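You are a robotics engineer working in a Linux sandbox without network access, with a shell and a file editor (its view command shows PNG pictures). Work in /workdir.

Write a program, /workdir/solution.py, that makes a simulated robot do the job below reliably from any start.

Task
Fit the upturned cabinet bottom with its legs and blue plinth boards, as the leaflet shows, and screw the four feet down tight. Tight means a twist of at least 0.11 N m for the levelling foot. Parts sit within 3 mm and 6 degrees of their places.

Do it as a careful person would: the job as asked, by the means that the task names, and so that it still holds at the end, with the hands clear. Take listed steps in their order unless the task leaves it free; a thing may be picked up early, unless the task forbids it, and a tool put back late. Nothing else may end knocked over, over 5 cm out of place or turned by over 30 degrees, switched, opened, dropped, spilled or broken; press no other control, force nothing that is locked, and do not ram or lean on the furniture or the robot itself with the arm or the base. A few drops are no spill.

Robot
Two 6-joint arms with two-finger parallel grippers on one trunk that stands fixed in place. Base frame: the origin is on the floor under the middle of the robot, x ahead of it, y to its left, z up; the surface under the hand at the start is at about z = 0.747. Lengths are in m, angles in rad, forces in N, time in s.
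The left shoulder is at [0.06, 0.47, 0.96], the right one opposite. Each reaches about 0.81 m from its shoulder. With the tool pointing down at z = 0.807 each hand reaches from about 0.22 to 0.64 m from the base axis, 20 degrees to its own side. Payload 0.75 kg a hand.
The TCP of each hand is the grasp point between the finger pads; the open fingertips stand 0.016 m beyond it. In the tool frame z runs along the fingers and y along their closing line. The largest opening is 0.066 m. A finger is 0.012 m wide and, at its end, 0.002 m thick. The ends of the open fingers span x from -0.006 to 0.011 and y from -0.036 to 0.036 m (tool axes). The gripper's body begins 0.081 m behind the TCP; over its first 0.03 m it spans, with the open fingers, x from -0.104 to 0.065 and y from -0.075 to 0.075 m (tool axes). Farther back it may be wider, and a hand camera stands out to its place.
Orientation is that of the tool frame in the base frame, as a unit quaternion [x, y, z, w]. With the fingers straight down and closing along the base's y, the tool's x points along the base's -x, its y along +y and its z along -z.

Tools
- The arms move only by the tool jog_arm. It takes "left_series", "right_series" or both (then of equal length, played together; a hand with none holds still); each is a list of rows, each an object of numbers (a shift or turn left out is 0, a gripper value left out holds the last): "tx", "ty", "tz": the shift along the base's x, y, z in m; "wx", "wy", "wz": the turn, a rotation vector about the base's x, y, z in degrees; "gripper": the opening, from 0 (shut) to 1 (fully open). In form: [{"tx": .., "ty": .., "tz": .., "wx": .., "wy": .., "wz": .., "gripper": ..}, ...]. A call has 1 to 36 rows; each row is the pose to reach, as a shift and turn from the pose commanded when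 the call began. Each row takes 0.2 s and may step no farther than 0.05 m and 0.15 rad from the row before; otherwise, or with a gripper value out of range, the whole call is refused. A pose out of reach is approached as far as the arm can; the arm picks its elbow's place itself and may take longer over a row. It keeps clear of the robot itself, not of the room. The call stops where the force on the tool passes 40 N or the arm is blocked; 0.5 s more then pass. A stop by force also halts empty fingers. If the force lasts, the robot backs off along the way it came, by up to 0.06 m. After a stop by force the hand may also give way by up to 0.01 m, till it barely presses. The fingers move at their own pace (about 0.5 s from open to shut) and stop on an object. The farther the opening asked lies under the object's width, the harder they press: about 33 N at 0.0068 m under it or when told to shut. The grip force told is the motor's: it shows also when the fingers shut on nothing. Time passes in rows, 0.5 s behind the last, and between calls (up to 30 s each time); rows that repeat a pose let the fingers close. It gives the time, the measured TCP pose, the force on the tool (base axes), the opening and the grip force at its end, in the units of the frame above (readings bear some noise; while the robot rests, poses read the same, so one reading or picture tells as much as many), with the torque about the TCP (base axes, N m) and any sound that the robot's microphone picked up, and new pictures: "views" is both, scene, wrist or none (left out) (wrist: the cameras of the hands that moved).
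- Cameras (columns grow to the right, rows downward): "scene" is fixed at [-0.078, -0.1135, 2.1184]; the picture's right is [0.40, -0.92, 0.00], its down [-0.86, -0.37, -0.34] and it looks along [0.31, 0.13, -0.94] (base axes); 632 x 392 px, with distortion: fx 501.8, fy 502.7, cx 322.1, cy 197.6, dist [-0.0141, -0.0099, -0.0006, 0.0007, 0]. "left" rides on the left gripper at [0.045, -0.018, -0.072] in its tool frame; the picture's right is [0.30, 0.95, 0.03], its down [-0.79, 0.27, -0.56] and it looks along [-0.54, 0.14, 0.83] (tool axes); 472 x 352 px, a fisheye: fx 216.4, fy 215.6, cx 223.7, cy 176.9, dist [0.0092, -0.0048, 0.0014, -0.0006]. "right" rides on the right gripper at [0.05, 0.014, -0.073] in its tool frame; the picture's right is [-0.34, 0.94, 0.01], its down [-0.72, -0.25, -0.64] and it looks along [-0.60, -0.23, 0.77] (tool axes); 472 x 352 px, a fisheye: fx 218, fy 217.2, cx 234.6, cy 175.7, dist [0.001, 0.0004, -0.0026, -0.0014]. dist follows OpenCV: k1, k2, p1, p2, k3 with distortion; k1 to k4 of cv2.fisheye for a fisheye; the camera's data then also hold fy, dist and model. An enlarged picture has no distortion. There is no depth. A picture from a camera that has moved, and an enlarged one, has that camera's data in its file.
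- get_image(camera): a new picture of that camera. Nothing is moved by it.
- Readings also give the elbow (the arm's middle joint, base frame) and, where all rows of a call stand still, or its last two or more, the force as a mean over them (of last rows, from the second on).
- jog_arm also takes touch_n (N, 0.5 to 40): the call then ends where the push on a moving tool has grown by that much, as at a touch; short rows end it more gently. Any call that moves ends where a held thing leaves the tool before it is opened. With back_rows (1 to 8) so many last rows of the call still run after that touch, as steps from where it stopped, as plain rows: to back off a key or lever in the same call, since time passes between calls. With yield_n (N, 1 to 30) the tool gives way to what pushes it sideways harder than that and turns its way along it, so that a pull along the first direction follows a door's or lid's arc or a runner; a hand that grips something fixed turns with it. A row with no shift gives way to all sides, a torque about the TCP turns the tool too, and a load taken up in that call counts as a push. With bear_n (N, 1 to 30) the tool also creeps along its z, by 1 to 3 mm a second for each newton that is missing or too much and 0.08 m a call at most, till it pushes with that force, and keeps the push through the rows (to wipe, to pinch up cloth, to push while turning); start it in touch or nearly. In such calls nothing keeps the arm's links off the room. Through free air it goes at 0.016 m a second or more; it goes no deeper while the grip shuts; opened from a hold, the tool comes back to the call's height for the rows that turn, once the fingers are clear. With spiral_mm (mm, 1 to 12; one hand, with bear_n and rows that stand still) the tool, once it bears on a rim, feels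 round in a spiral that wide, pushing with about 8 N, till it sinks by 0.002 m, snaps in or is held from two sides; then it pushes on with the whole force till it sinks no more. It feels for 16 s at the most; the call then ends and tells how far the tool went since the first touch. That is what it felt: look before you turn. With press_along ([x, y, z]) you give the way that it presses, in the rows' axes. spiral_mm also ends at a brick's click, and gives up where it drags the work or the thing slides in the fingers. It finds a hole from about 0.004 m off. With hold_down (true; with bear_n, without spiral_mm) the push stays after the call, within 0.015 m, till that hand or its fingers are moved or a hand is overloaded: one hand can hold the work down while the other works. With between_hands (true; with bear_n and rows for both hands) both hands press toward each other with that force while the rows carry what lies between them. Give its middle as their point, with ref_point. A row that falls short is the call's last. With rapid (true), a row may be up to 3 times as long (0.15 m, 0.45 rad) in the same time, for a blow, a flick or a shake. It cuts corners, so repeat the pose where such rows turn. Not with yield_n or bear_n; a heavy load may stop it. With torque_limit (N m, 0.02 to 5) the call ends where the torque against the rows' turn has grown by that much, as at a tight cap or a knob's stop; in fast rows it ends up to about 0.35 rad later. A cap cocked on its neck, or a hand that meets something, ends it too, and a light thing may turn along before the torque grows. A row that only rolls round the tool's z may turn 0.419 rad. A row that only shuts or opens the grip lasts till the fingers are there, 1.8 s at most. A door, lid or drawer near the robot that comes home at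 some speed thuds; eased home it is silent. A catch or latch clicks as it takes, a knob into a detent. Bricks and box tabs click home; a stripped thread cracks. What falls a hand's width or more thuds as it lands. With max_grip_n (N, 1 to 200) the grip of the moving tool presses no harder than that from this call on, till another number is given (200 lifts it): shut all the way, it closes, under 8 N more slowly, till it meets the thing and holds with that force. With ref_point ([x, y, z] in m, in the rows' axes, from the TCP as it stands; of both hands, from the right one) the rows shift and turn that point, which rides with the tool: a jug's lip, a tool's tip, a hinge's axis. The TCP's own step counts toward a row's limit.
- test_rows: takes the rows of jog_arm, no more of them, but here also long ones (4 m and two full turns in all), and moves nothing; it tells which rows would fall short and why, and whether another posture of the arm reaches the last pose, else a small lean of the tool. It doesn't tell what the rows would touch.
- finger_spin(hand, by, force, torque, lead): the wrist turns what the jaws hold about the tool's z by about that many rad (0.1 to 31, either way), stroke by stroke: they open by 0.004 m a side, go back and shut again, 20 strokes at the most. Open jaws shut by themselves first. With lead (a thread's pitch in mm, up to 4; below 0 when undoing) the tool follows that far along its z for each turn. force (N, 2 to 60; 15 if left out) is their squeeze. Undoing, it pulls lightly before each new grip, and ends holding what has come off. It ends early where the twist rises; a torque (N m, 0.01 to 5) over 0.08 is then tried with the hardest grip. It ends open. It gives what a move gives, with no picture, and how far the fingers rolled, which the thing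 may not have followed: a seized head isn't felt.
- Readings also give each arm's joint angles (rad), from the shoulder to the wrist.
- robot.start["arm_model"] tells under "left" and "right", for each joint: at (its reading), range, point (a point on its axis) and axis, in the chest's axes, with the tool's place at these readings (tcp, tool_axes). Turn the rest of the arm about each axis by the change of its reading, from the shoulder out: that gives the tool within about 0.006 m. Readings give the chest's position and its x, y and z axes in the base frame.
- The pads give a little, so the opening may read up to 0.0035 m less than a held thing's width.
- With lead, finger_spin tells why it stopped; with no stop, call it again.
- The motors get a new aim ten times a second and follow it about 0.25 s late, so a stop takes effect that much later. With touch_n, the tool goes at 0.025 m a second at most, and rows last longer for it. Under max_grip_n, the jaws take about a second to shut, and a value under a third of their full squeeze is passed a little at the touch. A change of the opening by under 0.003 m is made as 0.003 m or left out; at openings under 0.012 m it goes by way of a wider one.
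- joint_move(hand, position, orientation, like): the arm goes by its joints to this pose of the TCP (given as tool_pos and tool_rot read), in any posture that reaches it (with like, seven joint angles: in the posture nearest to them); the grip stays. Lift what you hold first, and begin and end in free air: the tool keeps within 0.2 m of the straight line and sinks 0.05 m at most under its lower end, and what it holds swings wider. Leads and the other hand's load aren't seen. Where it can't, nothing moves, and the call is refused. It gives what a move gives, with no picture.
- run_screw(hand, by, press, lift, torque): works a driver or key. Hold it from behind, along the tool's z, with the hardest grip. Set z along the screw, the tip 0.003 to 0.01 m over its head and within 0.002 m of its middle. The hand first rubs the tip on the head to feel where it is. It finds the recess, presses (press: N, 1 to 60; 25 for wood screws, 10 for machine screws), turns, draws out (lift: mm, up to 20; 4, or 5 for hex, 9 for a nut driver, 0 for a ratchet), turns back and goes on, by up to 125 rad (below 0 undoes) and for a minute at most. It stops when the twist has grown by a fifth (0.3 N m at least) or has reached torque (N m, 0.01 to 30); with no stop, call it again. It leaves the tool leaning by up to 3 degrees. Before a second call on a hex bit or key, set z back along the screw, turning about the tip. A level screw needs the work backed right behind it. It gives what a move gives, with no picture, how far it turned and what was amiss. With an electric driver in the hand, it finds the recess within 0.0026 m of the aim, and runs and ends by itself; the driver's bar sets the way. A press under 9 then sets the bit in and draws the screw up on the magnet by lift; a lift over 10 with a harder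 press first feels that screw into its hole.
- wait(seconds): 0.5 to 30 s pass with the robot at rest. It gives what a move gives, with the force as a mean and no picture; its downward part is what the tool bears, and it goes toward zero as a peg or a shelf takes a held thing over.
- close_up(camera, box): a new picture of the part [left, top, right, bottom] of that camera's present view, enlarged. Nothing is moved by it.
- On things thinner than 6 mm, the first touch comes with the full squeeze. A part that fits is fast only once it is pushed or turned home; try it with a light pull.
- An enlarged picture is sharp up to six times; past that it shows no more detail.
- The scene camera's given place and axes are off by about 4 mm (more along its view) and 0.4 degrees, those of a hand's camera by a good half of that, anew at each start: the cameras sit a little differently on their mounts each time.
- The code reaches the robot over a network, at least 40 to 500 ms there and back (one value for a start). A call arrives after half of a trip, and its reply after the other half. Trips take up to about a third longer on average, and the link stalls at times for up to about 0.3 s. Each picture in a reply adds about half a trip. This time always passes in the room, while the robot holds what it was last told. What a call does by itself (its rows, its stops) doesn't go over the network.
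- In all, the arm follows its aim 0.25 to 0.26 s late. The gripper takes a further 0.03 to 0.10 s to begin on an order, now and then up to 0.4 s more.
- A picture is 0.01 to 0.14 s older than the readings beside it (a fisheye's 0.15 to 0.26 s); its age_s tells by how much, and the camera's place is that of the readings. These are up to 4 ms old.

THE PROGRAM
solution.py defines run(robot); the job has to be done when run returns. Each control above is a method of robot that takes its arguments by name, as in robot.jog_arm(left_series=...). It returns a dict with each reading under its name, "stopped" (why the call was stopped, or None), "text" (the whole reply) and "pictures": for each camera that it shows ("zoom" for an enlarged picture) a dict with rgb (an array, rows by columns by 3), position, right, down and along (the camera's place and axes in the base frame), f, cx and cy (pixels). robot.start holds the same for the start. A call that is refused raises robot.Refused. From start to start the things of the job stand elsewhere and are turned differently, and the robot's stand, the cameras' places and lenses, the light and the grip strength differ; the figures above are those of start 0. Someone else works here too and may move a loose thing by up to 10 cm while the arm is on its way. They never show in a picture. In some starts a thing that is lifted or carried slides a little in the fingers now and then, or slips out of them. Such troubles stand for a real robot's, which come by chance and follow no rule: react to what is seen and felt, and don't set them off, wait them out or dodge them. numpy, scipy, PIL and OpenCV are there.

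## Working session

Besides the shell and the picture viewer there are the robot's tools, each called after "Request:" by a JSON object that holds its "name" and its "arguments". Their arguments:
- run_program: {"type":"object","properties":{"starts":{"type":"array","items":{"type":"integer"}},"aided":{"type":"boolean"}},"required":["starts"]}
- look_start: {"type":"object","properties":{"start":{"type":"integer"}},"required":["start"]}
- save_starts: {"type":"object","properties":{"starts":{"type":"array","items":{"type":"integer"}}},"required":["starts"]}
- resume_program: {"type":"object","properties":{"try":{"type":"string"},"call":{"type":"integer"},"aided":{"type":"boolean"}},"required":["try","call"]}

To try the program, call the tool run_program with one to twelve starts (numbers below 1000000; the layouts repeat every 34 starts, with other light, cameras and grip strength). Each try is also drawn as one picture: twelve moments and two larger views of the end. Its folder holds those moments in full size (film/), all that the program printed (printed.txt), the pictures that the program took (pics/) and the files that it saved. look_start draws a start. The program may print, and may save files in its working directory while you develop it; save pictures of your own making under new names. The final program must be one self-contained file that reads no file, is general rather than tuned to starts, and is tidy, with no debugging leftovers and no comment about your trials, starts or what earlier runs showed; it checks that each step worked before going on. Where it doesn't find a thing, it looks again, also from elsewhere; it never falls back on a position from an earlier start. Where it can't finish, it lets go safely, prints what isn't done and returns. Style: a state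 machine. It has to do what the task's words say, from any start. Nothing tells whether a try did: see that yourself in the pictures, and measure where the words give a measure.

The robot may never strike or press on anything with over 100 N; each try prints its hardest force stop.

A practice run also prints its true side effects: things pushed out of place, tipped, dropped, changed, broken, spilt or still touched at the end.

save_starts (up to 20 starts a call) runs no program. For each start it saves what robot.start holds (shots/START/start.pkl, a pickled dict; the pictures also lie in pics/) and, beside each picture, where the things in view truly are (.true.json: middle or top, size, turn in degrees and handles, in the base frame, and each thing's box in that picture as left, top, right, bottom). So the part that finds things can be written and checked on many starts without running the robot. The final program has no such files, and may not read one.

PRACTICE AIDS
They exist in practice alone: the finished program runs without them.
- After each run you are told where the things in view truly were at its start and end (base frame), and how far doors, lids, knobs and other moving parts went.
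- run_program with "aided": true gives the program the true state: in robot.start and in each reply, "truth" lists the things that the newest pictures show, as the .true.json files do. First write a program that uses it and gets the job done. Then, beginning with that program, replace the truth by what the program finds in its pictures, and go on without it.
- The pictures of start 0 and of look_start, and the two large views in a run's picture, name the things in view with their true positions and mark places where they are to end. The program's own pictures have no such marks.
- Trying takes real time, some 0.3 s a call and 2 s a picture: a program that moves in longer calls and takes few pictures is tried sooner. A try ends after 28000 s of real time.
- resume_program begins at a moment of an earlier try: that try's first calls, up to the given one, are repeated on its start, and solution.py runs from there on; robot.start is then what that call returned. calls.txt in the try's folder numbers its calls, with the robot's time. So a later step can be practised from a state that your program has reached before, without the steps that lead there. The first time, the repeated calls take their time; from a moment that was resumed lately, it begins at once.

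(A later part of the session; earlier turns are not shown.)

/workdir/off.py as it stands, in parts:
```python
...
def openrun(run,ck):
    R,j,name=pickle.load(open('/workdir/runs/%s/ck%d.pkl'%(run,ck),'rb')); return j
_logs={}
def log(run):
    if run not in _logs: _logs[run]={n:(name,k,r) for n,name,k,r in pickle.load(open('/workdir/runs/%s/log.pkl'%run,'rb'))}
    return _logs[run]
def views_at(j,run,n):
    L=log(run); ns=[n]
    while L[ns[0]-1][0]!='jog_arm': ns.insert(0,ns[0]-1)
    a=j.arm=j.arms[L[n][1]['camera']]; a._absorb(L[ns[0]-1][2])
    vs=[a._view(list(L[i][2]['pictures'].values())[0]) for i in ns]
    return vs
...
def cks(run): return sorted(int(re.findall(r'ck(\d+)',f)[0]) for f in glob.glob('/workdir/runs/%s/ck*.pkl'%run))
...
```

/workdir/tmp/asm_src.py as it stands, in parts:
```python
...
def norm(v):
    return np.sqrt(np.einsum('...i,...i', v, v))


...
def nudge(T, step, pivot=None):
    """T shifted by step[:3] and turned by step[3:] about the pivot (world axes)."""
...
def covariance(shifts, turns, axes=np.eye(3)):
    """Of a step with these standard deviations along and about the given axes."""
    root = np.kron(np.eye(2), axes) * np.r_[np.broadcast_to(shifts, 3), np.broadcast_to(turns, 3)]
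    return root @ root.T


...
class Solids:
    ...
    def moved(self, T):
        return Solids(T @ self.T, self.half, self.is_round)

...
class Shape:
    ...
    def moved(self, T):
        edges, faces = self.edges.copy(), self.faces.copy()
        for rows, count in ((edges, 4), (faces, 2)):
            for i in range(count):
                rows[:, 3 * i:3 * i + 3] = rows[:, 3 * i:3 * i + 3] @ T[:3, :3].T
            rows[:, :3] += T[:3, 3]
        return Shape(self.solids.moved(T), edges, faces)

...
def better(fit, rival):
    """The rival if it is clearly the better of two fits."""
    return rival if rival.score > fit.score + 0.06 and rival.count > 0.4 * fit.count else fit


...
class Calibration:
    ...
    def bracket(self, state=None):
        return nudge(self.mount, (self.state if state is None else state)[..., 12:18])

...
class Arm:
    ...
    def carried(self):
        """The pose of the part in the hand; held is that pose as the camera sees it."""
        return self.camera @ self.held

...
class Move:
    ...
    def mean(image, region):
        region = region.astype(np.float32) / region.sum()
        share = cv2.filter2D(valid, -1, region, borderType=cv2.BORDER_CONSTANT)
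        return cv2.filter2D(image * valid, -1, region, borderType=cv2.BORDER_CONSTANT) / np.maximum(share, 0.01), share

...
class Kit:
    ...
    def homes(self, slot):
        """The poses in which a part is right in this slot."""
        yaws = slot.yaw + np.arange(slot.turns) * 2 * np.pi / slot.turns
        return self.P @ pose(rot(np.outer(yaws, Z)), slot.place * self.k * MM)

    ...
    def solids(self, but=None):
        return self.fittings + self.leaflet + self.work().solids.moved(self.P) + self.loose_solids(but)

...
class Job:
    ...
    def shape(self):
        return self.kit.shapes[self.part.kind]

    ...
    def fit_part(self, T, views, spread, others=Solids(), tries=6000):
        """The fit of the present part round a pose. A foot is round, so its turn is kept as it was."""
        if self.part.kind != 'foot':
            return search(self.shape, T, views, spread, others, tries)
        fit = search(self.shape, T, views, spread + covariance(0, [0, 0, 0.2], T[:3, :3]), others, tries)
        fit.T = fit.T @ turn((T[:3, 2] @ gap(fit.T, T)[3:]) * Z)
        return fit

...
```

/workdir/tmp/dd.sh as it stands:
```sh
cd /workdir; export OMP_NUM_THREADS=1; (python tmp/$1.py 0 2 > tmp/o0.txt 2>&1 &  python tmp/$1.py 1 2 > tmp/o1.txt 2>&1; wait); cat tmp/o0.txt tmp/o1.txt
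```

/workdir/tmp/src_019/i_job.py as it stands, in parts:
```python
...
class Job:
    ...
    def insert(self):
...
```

View /workdir/tmp/m.png

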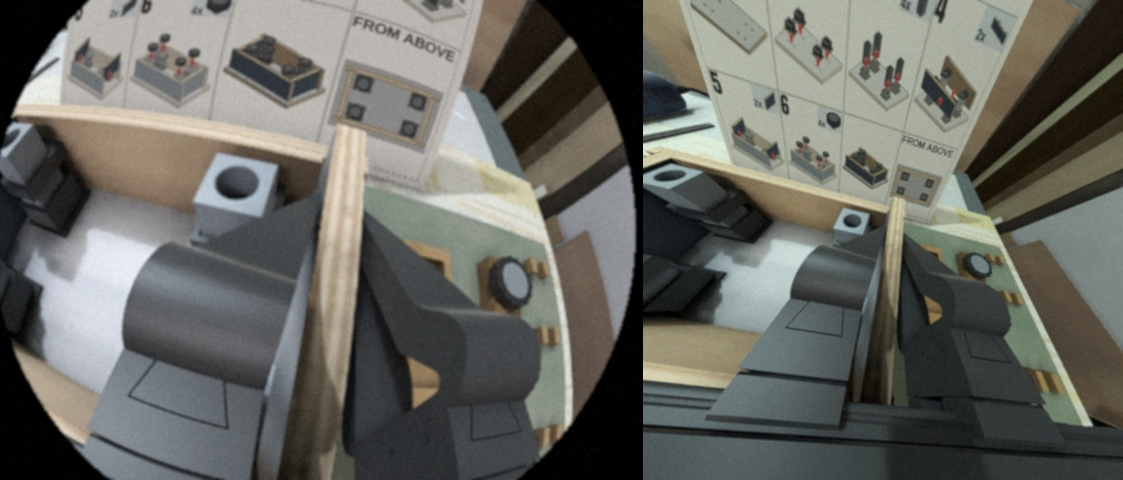

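```bash
cd /workdir && cat src/c_vision.py; ls runs | grep -E '^0(2[5-9]|3)' | tr '\n' ' '; ls runs/0{28,29,30,31,32}*/log.pkl
```

```text
# ---------------------------------------------------------------- pictures and model fitting

class View:
    """A picture with its camera. T is the camera's pose; blind masks what is of no use."""

    def __init__(self, picture):
        self.rgb = picture['rgb']
        u, _, vt = np.linalg.svd(np.array([picture['right'], picture['down'], picture['along']], float).T)
        self.T = pose(u @ vt, picture['position'])
        self.focal = np.array([picture['f'], picture.get('fy', picture['f'])], float)
        self.centre = np.array([picture['cx'], picture['cy']], float)
        self.fisheye = picture.get('model') == 'fisheye'
        self.dist = picture.get('dist')
        self.size = np.array(self.rgb.shape[1::-1])
        self.tone = cv2.GaussianBlur(self.rgb.astype(np.float32), (0, 0), 0.7)
        self.blind = np.zeros(self.rgb.shape[:2], bool)
        self.riders = Solids()

    @property
    def eye(self):
        return self.T[:3, 3]

    @property
    def fingers(self):
        return self.riders.moved(self.T)

    def shade(self, riders):
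        """Notes the solids that ride with the camera, and the rim of a fisheye's picture."""
        self.riders = riders
        if self.fisheye:
            v, u = np.indices(self.blind.shape)
            self.blind = np.hypot(u - self.size[0] / 2, v - self.size[1] / 2) > 222

    def hidden_by(self, solids):
        """The mask of the pixels that these solids cover."""
        uv = np.stack(np.indices(self.size[::-1] // 4)[::-1], -1) * 4 + 1.5
        mask = solids.hide(self.eye, self.eye + self.rays(uv.reshape(-1, 2))).reshape(uv.shape[:2])
        return cv2.resize(mask.astype(np.float32), tuple(self.size)) > 0.25

    def _distort(self, xy):
        if self.dist is None:
            return xy
        r2 = (xy ** 2).sum(-1, keepdims=True)
        if self.fisheye:
            return xy * np.polyval(np.r_[self.dist[::-1], 1], r2)
        k1, k2, p1, p2, k3 = self.dist
        r2 = np.minimum(r2, 1.5)
        swapped = xy[..., ::-1]
        return (xy * np.polyval([k3, k2, k1, 1], r2) + 2 * xy * swapped * [p1, p2]
                + (r2 + 2 * xy ** 2) * [p2, p1])

    def project(self, points):
        p = (points - self.eye) @ self.T[:3, :3]
        if self.fisheye:
            r = norm(p[..., :2]) + 1e-12
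            xy = p[..., :2] * (np.minimum(np.arctan2(r, p[..., 2]), 1.7) / r)[..., None]
        else:
            xy = p[..., :2] / np.maximum(p[..., 2:], 1e-4)
        return self.centre + self.focal * self._distort(xy)

    def rays(self, uv):
        seen = (np.asarray(uv, float) - self.centre) / self.focal
        xy = seen
        for _ in range(6):
            xy = xy + seen - self._distort(xy)
        r = norm(xy)[..., None] + 1e-12
        d = (xy * np.sin(r) / r, np.cos(r)) if self.fisheye else (xy, np.ones_like(r))
        return unit(np.concatenate(d, -1)) @ self.T[:3, :3].T

    def on_level(self, uv, z):
        d = self.rays(uv)
        return self.eye + d * ((z - self.eye[2]) / np.minimum(d[..., 2], -1e-3))[..., None]

    def usable(self, uv, margin=2):
        inside = ((uv >= margin) & (uv <= self.size - 1 - margin)).all(-1)
        ij = np.clip(np.rint(uv), 0, self.size - 1).astype(int)
        return inside & ~self.blind[ij[..., 1], ij[..., 0]]

    def cells(self, uv):
        """Rows and columns in a map of the picture that has a border of one cell."""
        ij = (np.clip(np.rint(uv), -1, self.size) + 1).astype(int)
        return ij[..., 1], ij[..., 0]

    def sample(self, image, uv):
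        grid = uv.reshape(len(uv), -1, 2).astype(np.float32)
        found = cv2.remap(image, grid, None, cv2.INTER_LINEAR, borderMode=cv2.BORDER_REPLICATE)
        return found.reshape(uv.shape[:-1] + image.shape[2:])


def seen_edges(shape, T, eye, others=Solids()):
    """Indices of the edge points that face the eye and that nothing hides."""
    e = shape.edges
    sight = unit(at(inv(T), eye) - e[:, :3])
    a, b = (sight * e[:, 6:9]).sum(1), (sight * e[:, 9:12]).sum(1)
    across = abs((sight * e[:, 3:6]).sum(1)) < 0.97
    index = np.flatnonzero(across & np.where(e[:, 12] > 0, a * b < 0, np.maximum(a, b) > 0.05))
    lifted = apply(T, e[index, :3] + 0.3 * MM * (e[index, 6:9] + e[index, 9:12]))
    return index[~(shape.solids.moved(T) + others).hide(eye, lifted)]


def seen_faces(shape, T, eye, others=Solids()):
    f = shape.faces
    index = np.flatnonzero((unit(at(inv(T), eye) - f[:, :3]) * f[:, 3:6]).sum(1) > 0.2)
    lifted = apply(T, f[index, :3] + 0.3 * MM * f[index, 3:6])
    return index[~(shape.solids.moved(T) + others).hide(eye, lifted)]


def edge_lines(view, edges, T):
    """World points, pixels and unit tangents in the picture of edge rows."""
    points = apply(T, edges[..., :3])
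    uv = view.project(points)
    ahead = view.project(points + 1e-4 * edges[..., 3:6] @ np.swapaxes(T[..., :3, :3], -1, -2))
    return points, uv, unit(ahead - uv)


def nearest_edges(view, uv, tangent, reach):
    """How far along its normal each point has an edge of the picture, and how clear that is."""
    normal = tangent[:, ::-1] * [-1, 1]
    count = int(np.ceil(reach)) + 2
    steps = np.arange(-count, count + 1)
    grid = (uv[:, None, None] + normal[:, None, None] * steps[:, None, None]
            + tangent[:, None, None] * np.array([-3, -1.5, 0, 1.5, 3])[:, None])
    tones = view.sample(view.tone, grid)
    across = norm((tones[:, 2:] - tones[:, :-2]).mean(2))
    along = norm(tones[:, 1:-1, 3] - tones[:, 1:-1, 1]) * 2 / 3
    contrast = (np.maximum(across - along, 0) / (tones[:, 1:-1].mean((2, 3)) + 20))[:, 1:-1]
    clear = contrast ** 2 / (contrast ** 2 + 0.06 ** 2)
    left, mid, right = across[:, :-2], across[:, 1:-1], across[:, 2:]
    offset = steps[2:-2] + np.clip((right - left) / (2 * np.maximum(2 * mid - left - right, 1e-6)), -0.5, 0.5)
    clear = clear * (mid >= left) * (mid > right)
    best = (clear * (1 + contrast) * np.exp(-(offset / reach) ** 2)).argmax(1)[:, None]
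    return normal, np.take_along_axis(offset, best, 1)[:, 0], np.take_along_axis(clear, best, 1)[:, 0]


class Fit:
    """A fitted pose with the share of its edges that the pictures bear out."""

    def __init__(self, T, score=0.0, count=0, information=np.zeros((6, 6))):
        self.T, self.score, self.count, self.information = T, score, count, information

    def noise(self):
        return np.linalg.inv(self.information + 100 * np.eye(6)) / 2 + covariance(0.1 * MM, 3e-4)


def better(fit, rival):
    """The rival if it is clearly the better of two fits."""
    return rival if rival.score > fit.score + 0.06 and rival.count > 0.4 * fit.count else fit


def refine(shape, T, views, spread, others=Solids(), reaches=(6, 4, 3, 2, 1.5, 1.5), prior=None):
    """Gauss-Newton fit of a shape's edges; spread is the prior pose's covariance about its middle."""
    prior = T if prior is None else prior
    stiffness = np.linalg.inv(spread)
    middle = shape.middle
    score, count, H = 0.0, 0, stiffness
    for step, reach in enumerate(reaches):
        if step % 3 == 0:
            seen = [shape.edges[seen_edges(shape, T, v.eye, others + v.fingers)] for v in views]
        pivot = at(T, middle)
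        rows = []
        for view, edges in zip(views, seen):
            points, uv, tangent = edge_lines(view, edges, T)
            ok = view.usable(uv)
            if ok.sum() < 3:
                continue
            points, uv = points[ok], uv[ok]
            normal, offset, clear = nearest_edges(view, uv, tangent[ok], reach)
            slope = ((view.project(points[:, None] + 1e-5 * np.eye(3)) - uv[:, None]) * normal[:, None]).sum(2) / 1e-5
            rows.append(np.c_[slope, np.cross(points - pivot, slope), offset, clear])
        if not rows:
            return Fit(T)
        rows = np.vstack(rows)
        J, offset, clear = rows[:, :6], rows[:, 6], rows[:, 7]
        pull = stiffness @ gap(T, prior, pivot)
        delta = np.zeros(6)
        for width in (reach / 2, reach / 3, reach / 3):
            weight = clear / (1 + ((offset - J @ delta) / width) ** 2) ** 2 / (1 + width ** 2) / 4
            H = J.T @ (J * weight[:, None]) + stiffness
            delta = np.linalg.solve(H, J.T @ (weight * offset) + pull)
        T = nudge(T, delta, pivot)
        score, count = np.mean(clear * np.exp(-0.5 * (offset - J @ delta) ** 2)), len(rows)
    return Fit(T, score, count, H - stiffness)


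def edge_maps(view, tolerance):
    """For eight directions: how clear an edge running that way is near each pixel."""
    cache = view.__dict__.setdefault('maps', {})
    if tolerance not in cache:
        gx, gy = (cv2.Sobel(np.log(view.tone + 20), cv2.CV_32F, i, 1 - i, scale=0.25) for i in (1, 0))
        xx, xy, yy = (cv2.GaussianBlur((a * b).sum(2), (0, 0), 1.0) for a, b in ((gx, gx), (gx, gy), (gy, gy)))
        power = np.hypot(xx - yy, 2 * xy)
        direction = np.arctan2(2 * xy, xx - yy) / 2 + np.pi / 2
        clear = power / (power + 0.07 ** 2)
        kernel = cv2.getStructuringElement(cv2.MORPH_ELLIPSE, (2 * tolerance + 1,) * 2)
        maps = []
        for i in range(8):
            fit = (clear * np.exp(-(wrap(direction - i * np.pi / 8, np.pi) / 0.35) ** 2)).astype(np.float32)
            fit = cv2.GaussianBlur(cv2.dilate(fit, kernel), (0, 0), 0.3 + tolerance / 2)
            maps.append(np.where(view.blind, np.float32(0.25), fit))
        cache[tolerance] = np.pad(np.stack(maps, -1), ((1, 1), (1, 1), (0, 0)), constant_values=0.25)
    return cache[tolerance]


def edge_votes(view, edges, poses, tolerance):
    """For each pose: the response of the edge maps under each edge point, and its cell."""
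    _, uv, tangent = edge_lines(view, edges, poses)
    cells = view.cells(uv)
    return edge_maps(view, tolerance)[cells + (np.rint(heading(tangent) * 8 / np.pi).astype(int) % 8,)], cells


def thin(rows, count, exactly=False):
    return rows[np.linspace(0, len(rows) - 1, count if exactly else min(count, len(rows))).astype(int)]


def search(shape, T, views, spread, others=Solids(), tries=4000, keep=6):
    """The best fit of a shape among poses scattered round T."""
    rng = np.random.default_rng(0)
    root = np.linalg.cholesky(spread)
    pivot = at(T, shape.middle)
    seen = [thin(shape.edges[seen_edges(shape, T, v.eye, others + v.fingers)], 90) for v in views]
    used = [(v, e) for v, e in zip(views, seen) if len(e) > 3]
    if not used:
        return Fit(T)
    steps = rng.normal(size=(tries, 6))
    for tolerance, scatter in ((5, 0.25), (3, 0.1), (2, 0)):
        poses = nudge(T, steps @ root.T, pivot)
        votes = np.concatenate([sum(edge_votes(v, e, poses[i:i + 4000], tolerance)[0].sum(1) for v, e in used)
                                for i in range(0, len(poses), 4000)]) / sum(len(e) for _, e in used)
        order = np.argsort(0.004 * (steps ** 2).sum(1) - votes)
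        if scatter:
            steps = np.repeat(steps[order[:60]], 25, 0)
            steps = steps + scatter * rng.normal(size=steps.shape)
    marks = thin(shape.edges[:, :3], 12)
    starts, shown = [T], []
    for candidate in poses[order[:400]]:
        uv = views[0].project(apply(candidate, marks))
        if len(starts) <= keep and all(norm(uv - other).mean() > 3 for other in shown):
            starts.append(candidate)
            shown.append(uv)
    fits = [refine(shape, start, views, spread, others, prior=T) for start in starts]
    return max(fits, key=lambda f: f.score - 0.004 * norm(np.linalg.solve(root, gap(T, f.T, pivot))) ** 2)
025_start0 026_start0 027_start3 027_start4 027_start5 027_start7 028_start3 028_start4 028_start5 028_start7 029_start7 030_start7 031_start35 031_start48 031_start56 031_start88 032_start44 032_start48 032_start65 032_start83 033_start13 033_start2 033_start24 033_start44 033_start49 033_start58 033_start64 033_start83 034_start35 034_start48 034_start56 034_start58 runs/028_start3/log.pkl
runs/028_start4/log.pkl
runs/028_start5/log.pkl
runs/028_start7/log.pkl
runs/029_start7/log.pkl
runs/030_start7/log.pkl
runs/031_start35/log.pkl
runs/031_start48/log.pkl
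runs/031_start56/log.pkl
runs/031_start88/log.pkl
runs/032_start44/log.pkl
runs/032_start48/log.pkl
runs/032_start65/log.pkl
runs/032_start83/log.pkl
```

```bash
cd /workdir && cat > tmp/ih.py <<'E'
import sys; sys.path.insert(0,'/workdir')
from off import *
def about(C,r):
    A=np.eye(6); A[:3,3:]=np.cross(np.eye(3),r).T; return A@C@A.T
def est0(j,whole,close):
    arm=j.arm
    spread = covariance([4 * MM, 1.0 * MM, 5 * MM], [0.02, 0.07, 0.02], arm.T[:3, :3])
    fit = j.fit_part(arm.carried, [close], spread)
    for swing in (0, -18, 18, -36, 36):
        if fit.score < GOOD_FIT + 0.07 * (swing == 0):
            swung = nudge(arm.carried, np.r_[0, 0, 0, swing * DEG * arm.T[:3, 1]], at(arm.T, PAD))
            fit = better(fit, j.fit_part(swung, [close], (3 if swing else 8) * spread, tries=20000))
    return fit
def mk(sl,sw,both,side=0.012):
  def est(j,whole,close):
    arm=j.arm; vs=[close,whole][:1+both]
    spread = about(covariance([sl * MM, 0.7 * MM, sl * MM], [side, sw, side], arm.T[:3, :3]),at(arm.carried,j.shape.middle)-at(arm.T,PAD))
    fit = j.fit_part(arm.carried, vs, spread)
    if fit.score<0.62: fit=better(fit,j.fit_part(arm.carried, vs, 8*spread,tries=20000))
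    return fit
  return est
ests=[est0,mk(2,0.14,0),mk(2,0.14,1),mk(3.5,0.14,1)]
runs='034_start35 034_start48 034_start56 034_start58 031_start88 031_start35 030_start7 028_start3 028_start4 028_start5'.split()
for run in runs[int(sys.argv[1])::int(sys.argv[2])]:
    L=log(run); seen=0
    tr=open('/workdir/runs/%s/trace.txt'%run).read()
    for c in cks(run):
        if c<=seen or 'ENTER #%d '%c not in tr: continue
        j=openrun(run,c)
        if j.part.kind!='short' or j.arm.held is None: continue
        for a in j.arms.values(): a.__dict__.setdefault('posture',[0]*7)
        a=j.arm; kit=j.kit; H=[inv(a.calibration.bracket())@inv(j.move.grasp)]*len(ests); n=c
        while n in L:
            name,k,r=L[n]
            if name=='jog_arm' and k.get(a.side+'_series',[{}])[0].get('gripper',0)>0: break
            if name=='close_up' and n-2 in L:
                whole,close=views_at(j,run,n); truth=L[n-1][2].get('truth') or []
                t=[t for t in truth if KIND.get(t['name'])=='short' and norm(np.array(t['centre'])-a.T[:3,3])<0.07]
                ref=[(np.array(u['centre'])-min((at(kit.homes(s)[0],kit.shapes[s.kind].middle) for s in kit.slots if s.kind==KIND[u['name']]),key=lambda m:norm(m-u['centre']))) for u in truth if KIND.get(u['name']) in('leg','socket')]
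                if not t or not ref: break
                a.held=H[0]; j.fix([whole,close],j.shape.solids.moved(a.carried)); o=[]
                for i,e in enumerate(ests):
                    a.held=H[i]; f=e(j,whole,close)
                    if f.score>.45: H[i]=a.held=inv(a.camera)@f.T
                    d=kit.P[:3,:3].T@(at(a.carried,j.shape.middle)+np.mean(ref,0)-t[0]['centre'])*1e3
                    o.append('%.2f y%4.1f z%4.1f t%4.1f'%(f.score,d[1],d[2],np.arccos(a.carried[2,2])/DEG-t[0]['tilt']))
                print(run[9:],n,'lean %3.0f t%2d'%(np.arcsin(a.T[2,0])/DEG,t[0]['tilt']),' | '.join(o),flush=True)
            n+=1
        seen=n
    del sys.modules['off']._logs[run]
E
time bash tmp/dd.sh ih
```

```text
35 487 lean -30 t 1 0.73 y-0.2 z-0.0 t-0.1 | 0.34 y 8.3 z24.8 t-0.2 | 0.27 y 8.3 z24.8 t-0.2 | 0.30 y 8.3 z24.8 t-0.2
35 490 lean -30 t 4 0.78 y-0.2 z-0.4 t-0.3 | 0.41 y10.4 z25.4 t-3.5 | 0.36 y10.4 z25.4 t-3.5 | 0.74 y-0.1 z 0.2 t-0.2
35 503 lean -26 t 1 0.78 y 0.4 z-0.4 t-0.1 | 0.39 y 9.7 z26.4 t 3.0 | 0.38 y 9.7 z26.4 t 3.0 | 0.75 y 0.4 z-0.2 t-0.1
35 508 lean -26 t 1 0.74 y-0.4 z-0.7 t-0.0 | 0.38 y 9.0 z26.1 t 3.1 | 0.38 y 9.0 z26.1 t 3.1 | 0.71 y-0.4 z-0.6 t 0.0
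35 520 lean -25 t 7 0.79 y-0.2 z-0.1 t-0.1 | 0.37 y 4.9 z25.5 t-1.5 | 0.38 y 4.9 z25.5 t-1.5 | 0.79 y-0.2 z-0.3 t 0.1
35 525 lean -31 t 0 0.76 y 0.2 z-0.6 t 0.5 | 0.37 y 8.2 z24.3 t 1.3 | 0.36 y 8.2 z24.3 t 1.3 | 0.74 y 0.2 z-0.7 t 0.5
35 537 lean -31 t 1 0.76 y-0.1 z 0.3 t-0.3 | 0.35 y 8.7 z25.4 t 0.2 | 0.35 y 8.7 z25.4 t 0.2 | 0.75 y-0.3 z 0.3 t 0.0
35 609 lean  37 t 8 0.64 y 1.4 z 2.2 t-4.2 | 0.66 y-0.6 z-0.3 t-0.5 | 0.67 y-0.5 z-0.3 t-0.6 | 0.68 y-0.5 z-0.3 t-0.6
35 612 lean  34 t 5 0.73 y 1.3 z 3.1 t-3.6 | 0.76 y-0.6 z 0.2 t-0.1 | 0.74 y-0.6 z 0.1 t-0.2 | 0.74 y-0.6 z 0.2 t-0.3
35 622 lean  32 t16 0.76 y 1.1 z 0.9 t-3.9 | 0.76 y 1.7 z 2.9 t-2.2 | 0.78 y 1.2 z 2.2 t-1.4 | 0.79 y 0.9 z 1.8 t-0.8
35 627 lean  45 t 4 0.69 y 0.3 z-0.3 t-3.8 | 0.68 y 2.0 z 2.2 t-2.2 | 0.69 y 1.5 z 1.4 t-1.3 | 0.70 y 0.8 z 0.9 t-0.7
35 642 lean  45 t 4 0.73 y 1.0 z-1.0 t-3.8 | 0.72 y 2.7 z 1.7 t-2.6 | 0.75 y 2.0 z 0.9 t-1.7 | 0.76 y 1.4 z 0.3 t-1.2
35 652 lean  45 t22 0.65 y 2.0 z-9.5 t-14.9 | 0.60 y 4.2 z-3.0 t-9.7 | 0.81 y 3.2 z 2.7 t-1.3 | 0.81 y 2.9 z 2.6 t-0.9
35 657 lean  53 t14 0.55 y-0.5 z-10.4 t-13.2 | 0.72 y 3.0 z 0.8 t-2.6 | 0.76 y 2.4 z 1.1 t-1.4 | 0.76 y 1.7 z 0.8 t-0.9
35 671 lean  66 t 1 0.62 y-2.0 z-10.0 t11.9 | 0.75 y 4.0 z 0.3 t-0.3 | 0.76 y 3.3 z 0.4 t-0.5 | 0.77 y 0.7 z-0.5 t-0.1
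35 678 lean  66 t 1 0.60 y-2.8 z-9.7 t12.0 | 0.74 y 3.3 z 0.8 t 0.1 | 0.77 y 2.4 z 0.7 t-0.5 | 0.79 y 0.1 z-0.3 t-0.1
35 686 lean  66 t 1 0.68 y-0.1 z-0.8 t-0.5 | 0.69 y 3.3 z 1.2 t 0.4 | 0.72 y 2.2 z 1.0 t-0.1 | 0.73 y-0.0 z 0.1 t 0.3
35 691 lean  66 t 1 0.71 y-0.4 z-0.5 t-0.2 | 0.68 y 3.2 z 1.3 t 0.7 | 0.73 y 2.1 z 1.0 t 0.2 | 0.75 y-0.7 z-0.0 t 0.5
35 698 lean  67 t 3 0.65 y 0.7 z 2.5 t-1.2 | 0.77 y-0.2 z 0.8 t 4.5 | 0.80 y-0.4 z 1.6 t 2.6 | 0.81 y-0.0 z 0.3 t 2.2
35 706 lean  64 t 2 0.79 y 0.9 z 1.2 t-1.5 | 0.78 y 0.5 z 1.2 t 0.6 | 0.83 y 0.1 z 2.5 t-1.1 | 0.84 y 0.5 z 1.2 t-1.0
35 711 lean  65 t 3 0.78 y 1.1 z 1.2 t-2.2 | 0.76 y 0.6 z 1.9 t-2.0 | 0.81 y 0.2 z 3.2 t-1.3 | 0.82 y 0.7 z 1.2 t-1.3
35 716 lean  66 t 1 0.82 y 0.4 z 0.6 t-0.1 | 0.80 y-0.1 z 1.2 t 1.2 | 0.82 y-0.5 z 2.4 t-0.6 | 0.83 y-0.0 z 0.8 t-0.5
35 721 lean  67 t 1 0.79 y 0.1 z 1.2 t 0.5 | 0.77 y-0.3 z 1.8 t 1.9 | 0.81 y-0.7 z 2.9 t 0.1 | 0.82 y-0.3 z 1.4 t 0.2
35 726 lean  67 t 1 0.80 y 0.6 z 0.8 t 1.0 | 0.77 y 0.2 z 1.4 t 2.1 | 0.82 y-0.1 z 2.5 t 0.2 | 0.82 y 0.3 z 0.9 t 0.5
35 731 lean  66 t 1 0.79 y 0.3 z 0.6 t 0.4 | 0.77 y-0.2 z 1.3 t 1.4 | 0.82 y-0.5 z 2.4 t-0.4 | 0.82 y-0.0 z 0.8 t-0.1
35 736 lean  67 t 1 0.80 y 0.3 z 1.0 t 0.5 | 0.78 y-0.1 z 1.7 t 1.4 | 0.82 y-0.5 z 2.7 t-0.6 | 0.82 y 0.0 z 1.1 t-0.0
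35 741 lean  66 t 1 0.80 y 0.4 z 1.3 t 0.5 | 0.79 y 0.0 z 2.1 t 1.3 | 0.83 y-0.3 z 3.1 t-0.3 | 0.83 y 0.2 z 1.4 t-0.0
35 746 lean  67 t 1 0.80 y 0.5 z 0.6 t 0.7 | 0.78 y 0.1 z 1.4 t 1.4 | 0.83 y-0.3 z 2.6 t-0.3 | 0.83 y 0.3 z 0.7 t 0.2
35 751 lean  67 t 1 0.80 y 0.3 z 0.4 t 0.7 | 0.78 y-0.1 z 1.1 t 1.3 | 0.83 y-0.4 z 2.3 t-0.6 | 0.83 y 0.1 z 0.5 t 0.1
35 756 lean  66 t 1 0.80 y 0.1 z 0.7 t 0.5 | 0.78 y-0.2 z 1.5 t 1.0 | 0.83 y-0.6 z 2.5 t-0.6 | 0.83 y-0.0 z 0.8 t-0.1
35 761 lean  66 t 2 0.81 y 0.2 z 1.0 t 1.1 | 0.81 y-0.1 z 0.9 t 2.5 | 0.85 y-0.2 z 1.5 t 0.7 | 0.84 y 0.1 z 0.8 t 1.1
35 766 lean  65 t 1 0.80 y-0.1 z 1.6 t 0.6 | 0.80 y-0.3 z 1.6 t 1.8 | 0.85 y-0.5 z 2.2 t-0.1 | 0.83 y-0.2 z 1.6 t 0.4
35 771 lean  65 t 1 0.77 y 0.1 z 1.4 t 0.7 | 0.78 y-0.1 z 1.8 t 1.9 | 0.83 y-0.3 z 2.3 t 0.3 | 0.81 y-0.1 z 1.6 t 0.9
35 776 lean  65 t 1 0.82 y 0.4 z 0.8 t 0.9 | 0.82 y 0.2 z 1.2 t 1.9 | 0.84 y 0.0 z 1.8 t 0.2 | 0.84 y 0.3 z 1.1 t 0.6
35 781 lean  64 t 1 0.81 y 0.0 z 0.5 t 0.5 | 0.81 y-0.2 z 1.0 t 1.4 | 0.84 y-0.3 z 1.6 t-0.3 | 0.83 y 0.1 z 0.6 t 0.2
35 786 lean  64 t 1 0.81 y 0.3 z 0.6 t 0.8 | 0.83 y 0.1 z 1.1 t 1.6 | 0.85 y-0.1 z 1.7 t-0.2 | 0.83 y 0.3 z 0.6 t 0.4
35 791 lean  64 t 1 0.82 y 0.3 z 0.9 t 0.6 | 0.83 y 0.1 z 1.1 t 1.4 | 0.86 y-0.0 z 1.7 t-0.5 | 0.84 y 0.4 z 0.6 t 0.3
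35 796 lean  64 t 1 0.84 y 0.4 z 1.0 t 0.3 | 0.84 y 0.3 z 1.2 t 1.0 | 0.88 y 0.2 z 1.8 t-0.9 | 0.87 y 0.6 z 0.7 t 0.1
35 801 lean  64 t 1 0.80 y 0.1 z 1.0 t 0.3 | 0.80 y 0.0 z 1.2 t 0.9 | 0.84 y-0.1 z 1.9 t-0.6 | 0.83 y 0.2 z 1.1 t-0.2
35 806 lean  64 t 2 0.81 y 0.2 z 0.9 t-0.3 | 0.81 y 0.1 z 1.1 t 0.2 | 0.84 y-0.1 z 1.8 t-1.0 | 0.83 y 0.2 z 1.0 t-0.9
35 811 lean  63 t 1 0.80 y-0.3 z 1.1 t 0.4 | 0.79 y-0.4 z 1.4 t 0.8 | 0.84 y-0.3 z 1.0 t-0.2 | 0.82 y-0.1 z 0.7 t-0.0
35 817 lean  63 t 1 0.83 y 0.1 z 1.5 t 0.0 | 0.84 y-0.0 z 1.8 t 0.4 | 0.85 y 0.2 z 1.3 t-0.8 | 0.86 y 0.2 z 1.5 t-0.5
35 822 lean  64 t 2 0.79 y-0.5 z 1.4 t-0.2 | 0.79 y-0.6 z 1.8 t 0.0 | 0.81 y-0.4 z 1.3 t-0.9 | 0.82 y-0.2 z 1.1 t-0.7
35 827 lean  63 t 2 0.83 y 0.2 z 0.8 t-0.9 | 0.83 y 0.0 z 1.5 t-0.6 | 0.85 y 0.2 z 1.0 t-1.6 | 0.85 y 0.4 z 0.8 t-1.3
35 832 lean  63 t 1 0.83 y 0.3 z 0.6 t-0.1 | 0.84 y 0.1 z 1.3 t 0.2 | 0.86 y 0.3 z 0.8 t-0.8 | 0.86 y 0.4 z 1.0 t-0.5
56 507 lean  -0 t 0 0.88 y 0.1 z 2.4 t 0.2 | 0.83 y 1.2 z 2.7 t 0.2 | 0.89 y-0.0 z 2.5 t 0.1 | 0.89 y-0.1 z 2.6 t 0.1
56 510 lean  -0 t 0 0.90 y 0.1 z 2.2 t 0.3 | 0.89 y 0.3 z 2.4 t 0.3 | 0.89 y-0.0 z 2.3 t 0.4 | 0.89 y-0.0 z 2.3 t 0.4
56 522 lean   0 t 0 0.86 y-0.0 z 1.4 t 0.3 | 0.86 y-0.0 z 1.6 t 0.2 | 0.86 y-0.1 z 1.4 t 0.1 | 0.86 y-0.1 z 1.4 t 0.1
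56 576 lean -16 t 1 0.84 y-0.3 z 1.3 t-0.7 | 0.83 y-0.3 z 1.4 t-0.8 | 0.84 y-0.3 z 1.3 t-0.6 | 0.84 y-0.3 z 1.4 t-0.6
56 579 lean -15 t 0 0.82 y-0.9 z 0.6 t 0.4 | 0.83 y-0.9 z 0.7 t 0.4 | 0.84 y-1.0 z 0.5 t 0.4 | 0.84 y-1.0 z 0.5 t 0.4
56 593 lean -16 t 5 0.70 y-2.0 z 0.5 t-2.6 | 0.82 y-0.5 z-0.1 t 0.4 | 0.84 y-0.5 z-0.4 t 0.4 | 0.84 y-0.5 z-0.4 t 0.4
56 598 lean -18 t 3 0.83 y-0.7 z-0.1 t 0.4 | 0.83 y-0.6 z-0.3 t 0.5 | 0.83 y-0.7 z-0.5 t 0.5 | 0.83 y-0.7 z-0.5 t 0.5
56 611 lean -22 t 1 0.88 y-1.3 z 0.6 t-0.4 | 0.87 y-1.3 z 0.4 t-0.4 | 0.88 y-1.3 z 0.3 t-0.4 | 0.88 y-1.3 z 0.4 t-0.4
56 616 lean -21 t 0 0.85 y-0.7 z 0.5 t 0.3 | 0.85 y-0.7 z 0.2 t 0.3 | 0.85 y-0.8 z 0.2 t 0.4 | 0.85 y-0.8 z 0.3 t 0.4
56 630 lean -21 t 0 0.83 y-1.6 z 1.0 t 0.2 | 0.83 y-1.6 z 0.8 t 0.1 | 0.83 y-1.7 z 0.6 t 0.1 | 0.83 y-1.7 z 0.6 t 0.1
88 443 lean   0 t 1 0.84 y 1.5 z-0.5 t-0.3 | 0.82 y 2.4 z-0.9 t-0.3 | 0.86 y 1.4 z-0.7 t-0.3 | 0.86 y 1.3 z-0.3 t-0.1
88 446 lean   0 t 1 0.85 y 2.0 z-0.2 t-0.6 | 0.85 y 2.3 z-0.8 t-0.5 | 0.86 y 2.0 z-0.3 t-0.6 | 0.86 y 1.8 z 0.1 t-0.6
88 456 lean   1 t 2 0.85 y 2.2 z 0.6 t-0.4 | 0.85 y 2.6 z-0.2 t 0.3 | 0.84 y 2.2 z 0.3 t-0.1 | 0.86 y 1.9 z 0.7 t-0.5
88 489 lean  -0 t 1 0.80 y-0.9 z 0.4 t-0.3 | 0.79 y-0.9 z 0.6 t-0.4 | 0.80 y-0.9 z 0.4 t-0.3 | 0.80 y-0.9 z 0.4 t-0.3
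88 492 lean   1 t 0 0.78 y-1.6 z 0.1 t 0.3 | 0.78 y-1.5 z 0.3 t 0.4 | 0.81 y-1.6 z 0.1 t 0.2 | 0.81 y-1.6 z 0.1 t 0.2
88 511 lean   1 t 1 0.81 y-2.3 z-0.5 t-0.6 | 0.81 y-2.3 z-0.5 t-0.6 | 0.81 y-2.3 z-0.5 t-0.6 | 0.81 y-2.3 z-0.6 t-0.6
48 464 lean  -0 t 1 0.85 y 0.4 z 1.5 t-0.2 | 0.84 y 0.1 z 1.9 t-0.4 | 0.84 y 0.1 z 1.8 t 0.0 | 0.84 y 0.2 z 1.7 t 0.1
48 467 lean   1 t 0 0.86 y 0.8 z 1.3 t 0.1 | 0.85 y 0.5 z 1.9 t 0.3 | 0.84 y 0.5 z 1.5 t 0.1 | 0.85 y 0.7 z 1.3 t 0.2
48 478 lean   1 t 0 0.88 y-0.6 z 0.3 t 0.2 | 0.88 y-0.8 z 0.8 t 0.3 | 0.88 y-0.6 z 0.2 t 0.2 | 0.88 y-0.5 z 0.1 t 0.1
48 512 lean  -8 t 1 0.73 y-0.6 z 2.0 t-0.3 | 0.72 y-0.7 z 1.9 t 0.0 | 0.74 y-0.7 z 2.1 t-0.1 | 0.74 y-0.7 z 2.2 t-0.0
48 515 lean  -7 t 1 0.69 y 0.1 z 2.1 t-0.4 | 0.67 y-0.2 z 1.8 t-0.7 | 0.71 y 0.1 z 2.0 t-0.4 | 0.71 y 0.1 z 2.1 t-0.4
48 525 lean  -7 t 1 0.70 y-0.4 z 0.9 t-0.6 | 0.70 y-0.5 z 0.8 t-0.2 | 0.73 y-0.6 z 1.0 t-0.1 | 0.74 y-0.6 z 1.1 t-0.0
58 371 lean   0 t 1 0.90 y-0.7 z 1.5 t-0.4 | 0.89 y-0.6 z 1.2 t-0.4 | 0.87 y-0.7 z 1.5 t-0.3 | 0.86 y-0.7 z 1.5 t-0.3
58 374 lean  -0 t 1 0.89 y-1.1 z 1.4 t-0.9 | 0.89 y-1.1 z 1.4 t-0.8 | 0.87 y-1.1 z 1.5 t-0.9 | 0.87 y-1.1 z 1.5 t-0.9
58 385 lean   0 t 1 0.90 y-0.6 z 1.5 t-0.7 | 0.90 y-0.6 z 1.5 t-0.7 | 0.88 y-0.6 z 1.5 t-0.6 | 0.89 y-0.6 z 1.5 t-0.6
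58 440 lean  -1 t 0 0.86 y 0.9 z 0.2 t 0.1 | 0.85 y 0.9 z 0.0 t 0.2 | 0.82 y 0.9 z-0.1 t 0.3 | 0.83 y 0.9 z 0.2 t 0.0
58 443 lean  -1 t 1 0.85 y 0.8 z-0.1 t-0.6 | 0.84 y 0.8 z-0.1 t-0.6 | 0.83 y 0.8 z-0.2 t-0.6 | 0.85 y 0.8 z-0.1 t-0.6
58 457 lean  -0 t 0 0.85 y 1.1 z-0.1 t 0.3 | 0.86 y 1.1 z-0.2 t 0.3 | 0.84 y 1.1 z-0.2 t 0.3 | 0.84 y 1.1 z-0.1 t 0.3
35 533 lean -31 t 1 0.75 y-0.0 z-1.6 t-0.6 | 0.75 y-0.0 z-1.6 t-0.7 | 0.74 y-0.0 z-1.6 t-0.7 | 0.74 y-0.0 z-1.6 t-0.7
35 536 lean -31 t 1 0.73 y 0.7 z-1.2 t-0.7 | 0.73 y 0.7 z-1.2 t-0.8 | 0.72 y 0.7 z-1.2 t-0.8 | 0.73 y 0.7 z-1.2 t-0.8
35 558 lean -30 t34 0.58 y-5.7 z-10.2 t-2.8 | 0.52 y 4.0 z-2.3 t-0.7 | 0.56 y-4.4 z-3.3 t-1.3 | 0.43 y-3.2 z-11.6 t-33.7
35 562 lean -30 t34 0.70 y 1.9 z-1.7 t-2.5 | 0.64 y 1.6 z-2.0 t-0.0 | 0.58 y-4.3 z-3.8 t-1.6 | 0.24 y-3.2 z-12.0 t-33.8
35 566 lean -31 t34 0.74 y 1.4 z 0.1 t-1.7 | 0.77 y 1.8 z-0.1 t-0.3 | 0.57 y-4.7 z-3.7 t-1.4 | 0.40 y-3.7 z-11.8 t-33.8
35 571 lean -31 t34 0.70 y 0.8 z-1.9 t-0.7 | 0.74 y 0.4 z-1.5 t-0.3 | 0.54 y-5.9 z-5.5 t-1.4 | 0.44 y-4.9 z-13.7 t-33.8
35 588 lean -30 t34 0.72 y 0.8 z-0.5 t 0.0 | 0.76 y 1.1 z-1.3 t 0.3 | 0.55 y-5.0 z-5.1 t-0.7 | 0.52 y-2.6 z-9.0 t-0.8
35 593 lean -31 t36 0.79 y 1.0 z 0.7 t-0.5 | 0.78 y 1.5 z-0.4 t-0.4 | 0.54 y-3.9 z-5.2 t-1.9 | 0.56 y-2.8 z-6.8 t-1.8
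35 597 lean -31 t36 0.82 y 1.1 z 0.4 t-0.4 | 0.83 y 1.1 z 0.4 t-0.3 | 0.53 y-3.8 z-5.5 t-1.7 | 0.54 y-2.9 z-6.9 t-1.7
35 602 lean -31 t36 0.74 y-0.7 z-0.2 t-0.2 | 0.72 y-0.6 z-0.3 t-0.3 | 0.56 y-9.2 z-0.4 t-1.5 | 0.54 y-4.6 z-7.1 t-1.6
35 620 lean -31 t37 0.81 y-1.0 z-0.2 t-0.3 | 0.80 y-1.0 z-0.2 t-0.3 | 0.52 y-9.4 z-0.7 t-1.7 | 0.55 y-5.0 z-6.9 t-1.7
35 623 lean -31 t37 0.80 y-0.4 z-0.1 t-0.2 | 0.80 y-0.3 z-0.2 t-0.3 | 0.51 y-8.7 z-0.8 t-1.6 | 0.55 y-4.1 z-7.1 t-1.7
35 628 lean -31 t37 0.81 y-0.2 z-0.2 t-0.1 | 0.80 y-0.3 z-0.2 t-0.2 | 0.51 y-8.5 z-1.0 t-1.5 | 0.55 y-4.6 z-6.7 t-1.4
35 633 lean -31 t37 0.75 y-0.8 z-0.8 t-0.3 | 0.72 y-0.8 z-0.7 t-0.5 | 0.55 y-9.1 z-1.3 t-1.6 | 0.52 y-5.0 z-7.1 t-1.6
35 650 lean -30 t38 0.80 y-1.5 z 0.1 t 0.5 | 0.77 y-0.8 z-1.1 t 0.3 | 0.55 y-8.8 z-1.4 t-0.6 | 0.50 y-4.2 z-7.2 t-0.8
35 654 lean -30 t38 0.79 y-1.7 z 1.1 t 0.3 | 0.79 y-0.9 z-0.1 t 0.1 | 0.52 y-9.0 z-0.2 t-1.0 | 0.51 y-4.3 z-6.3 t-1.0
35 658 lean -31 t38 0.81 y-1.3 z 0.8 t 0.3 | 0.76 y-0.6 z-0.1 t 0.1 | 0.53 y-8.9 z-0.5 t-1.0 | 0.49 y-4.2 z-6.5 t-1.0
35 663 lean -31 t38 0.76 y-0.6 z 0.3 t 0.2 | 0.75 y-0.5 z 0.2 t 0.1 | 0.53 y-8.6 z-0.8 t-1.0 | 0.47 y-3.7 z-7.0 t-0.9
35 684 lean -30 t38 0.80 y-1.5 z-0.1 t 0.6 | 0.81 y-1.3 z-0.2 t 0.4 | 0.54 y-9.4 z-1.1 t-0.9 | 0.47 y-4.4 z-7.4 t-0.6
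35 687 lean -30 t38 0.81 y-1.5 z-0.1 t 0.6 | 0.80 y-1.5 z-0.2 t 0.5 | 0.51 y-9.4 z-1.1 t-1.0 | 0.49 y-4.4 z-7.5 t-0.7
35 692 lean -30 t38 0.81 y-0.6 z-0.3 t 0.7 | 0.81 y-0.6 z-0.3 t 0.7 | 0.51 y-8.6 z-1.2 t-0.8 | 0.50 y-3.4 z-7.5 t-0.4
35 697 lean -31 t38 0.79 y-1.0 z-0.6 t 0.2 | 0.77 y-1.3 z 0.1 t 0.2 | 0.52 y-9.5 z-0.6 t-1.2 | 0.51 y-4.3 z-7.1 t-0.7
35 711 lean -66 t 4 0.64 y 0.3 z-1.0 t 0.2 | 0.61 y 0.3 z 0.1 t-0.0 | 0.55 y-7.1 z 4.5 t-1.9 | 0.50 y-6.8 z-4.0 t-1.2
35 728 lean -69 t 1 0.60 y 0.9 z-1.2 t-0.5 | 0.59 y 1.2 z-0.3 t-0.7 | 0.40 y-6.0 z 4.5 t 1.3 | 0.40 y-6.2 z-4.0 t 0.5
35 732 lean -69 t 1 0.57 y 0.7 z-1.0 t-0.0 | 0.56 y 0.7 z-1.0 t-0.0 | 0.35 y-6.1 z 4.5 t 1.3 | 0.35 y-6.3 z-4.0 t 0.5
35 737 lean -69 t 1 0.70 y 0.6 z 0.7 t-0.7 | 0.68 y 0.6 z 0.5 t-0.4 | 0.53 y-5.9 z 5.1 t 1.4 | 0.53 y-6.0 z-3.5 t 0.6
35 750 lean -69 t18 0.62 y 6.5 z 4.9 t-2.5 | 0.68 y 1.3 z 0.8 t 1.0 | 0.29 y-8.5 z-0.3 t-16.1 | 0.28 y-8.5 z-8.8 t-16.8
35 754 lean -69 t18 0.65 y 6.7 z 4.8 t-2.5 | 0.72 y 1.5 z 0.6 t 1.1 | 0.28 y-8.4 z-0.4 t-16.1 | 0.29 y-8.4 z-9.0 t-16.9
35 759 lean -69 t19 0.66 y 3.9 z 0.9 t 0.3 | 0.71 y 2.0 z 0.2 t 0.3 | 0.27 y-7.9 z-0.9 t-17.1 | 0.30 y-7.9 z-9.4 t-17.9
35 765 lean -69 t18 0.71 y-1.4 z 1.2 t 0.6 | 0.73 y-1.2 z 1.6 t 0.6 | 0.31 y 1.8 z 0.2 t-15.0 | 0.26 y 1.8 z-8.4 t-15.8
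35 783 lean -30 t 1 0.76 y 0.8 z-0.3 t-0.7 | 0.76 y 0.8 z-0.3 t-0.7 | 0.76 y 0.8 z-0.3 t-0.8 | 0.76 y 0.8 z-0.3 t-0.8
35 786 lean -30 t 1 0.73 y 0.1 z-0.4 t-0.8 | 0.73 y 0.1 z-0.4 t-0.8 | 0.71 y 0.1 z-0.3 t-0.7 | 0.71 y 0.1 z-0.3 t-0.7
real	1m31.691s
user	2m41.072s
sys	0m4.711s
```

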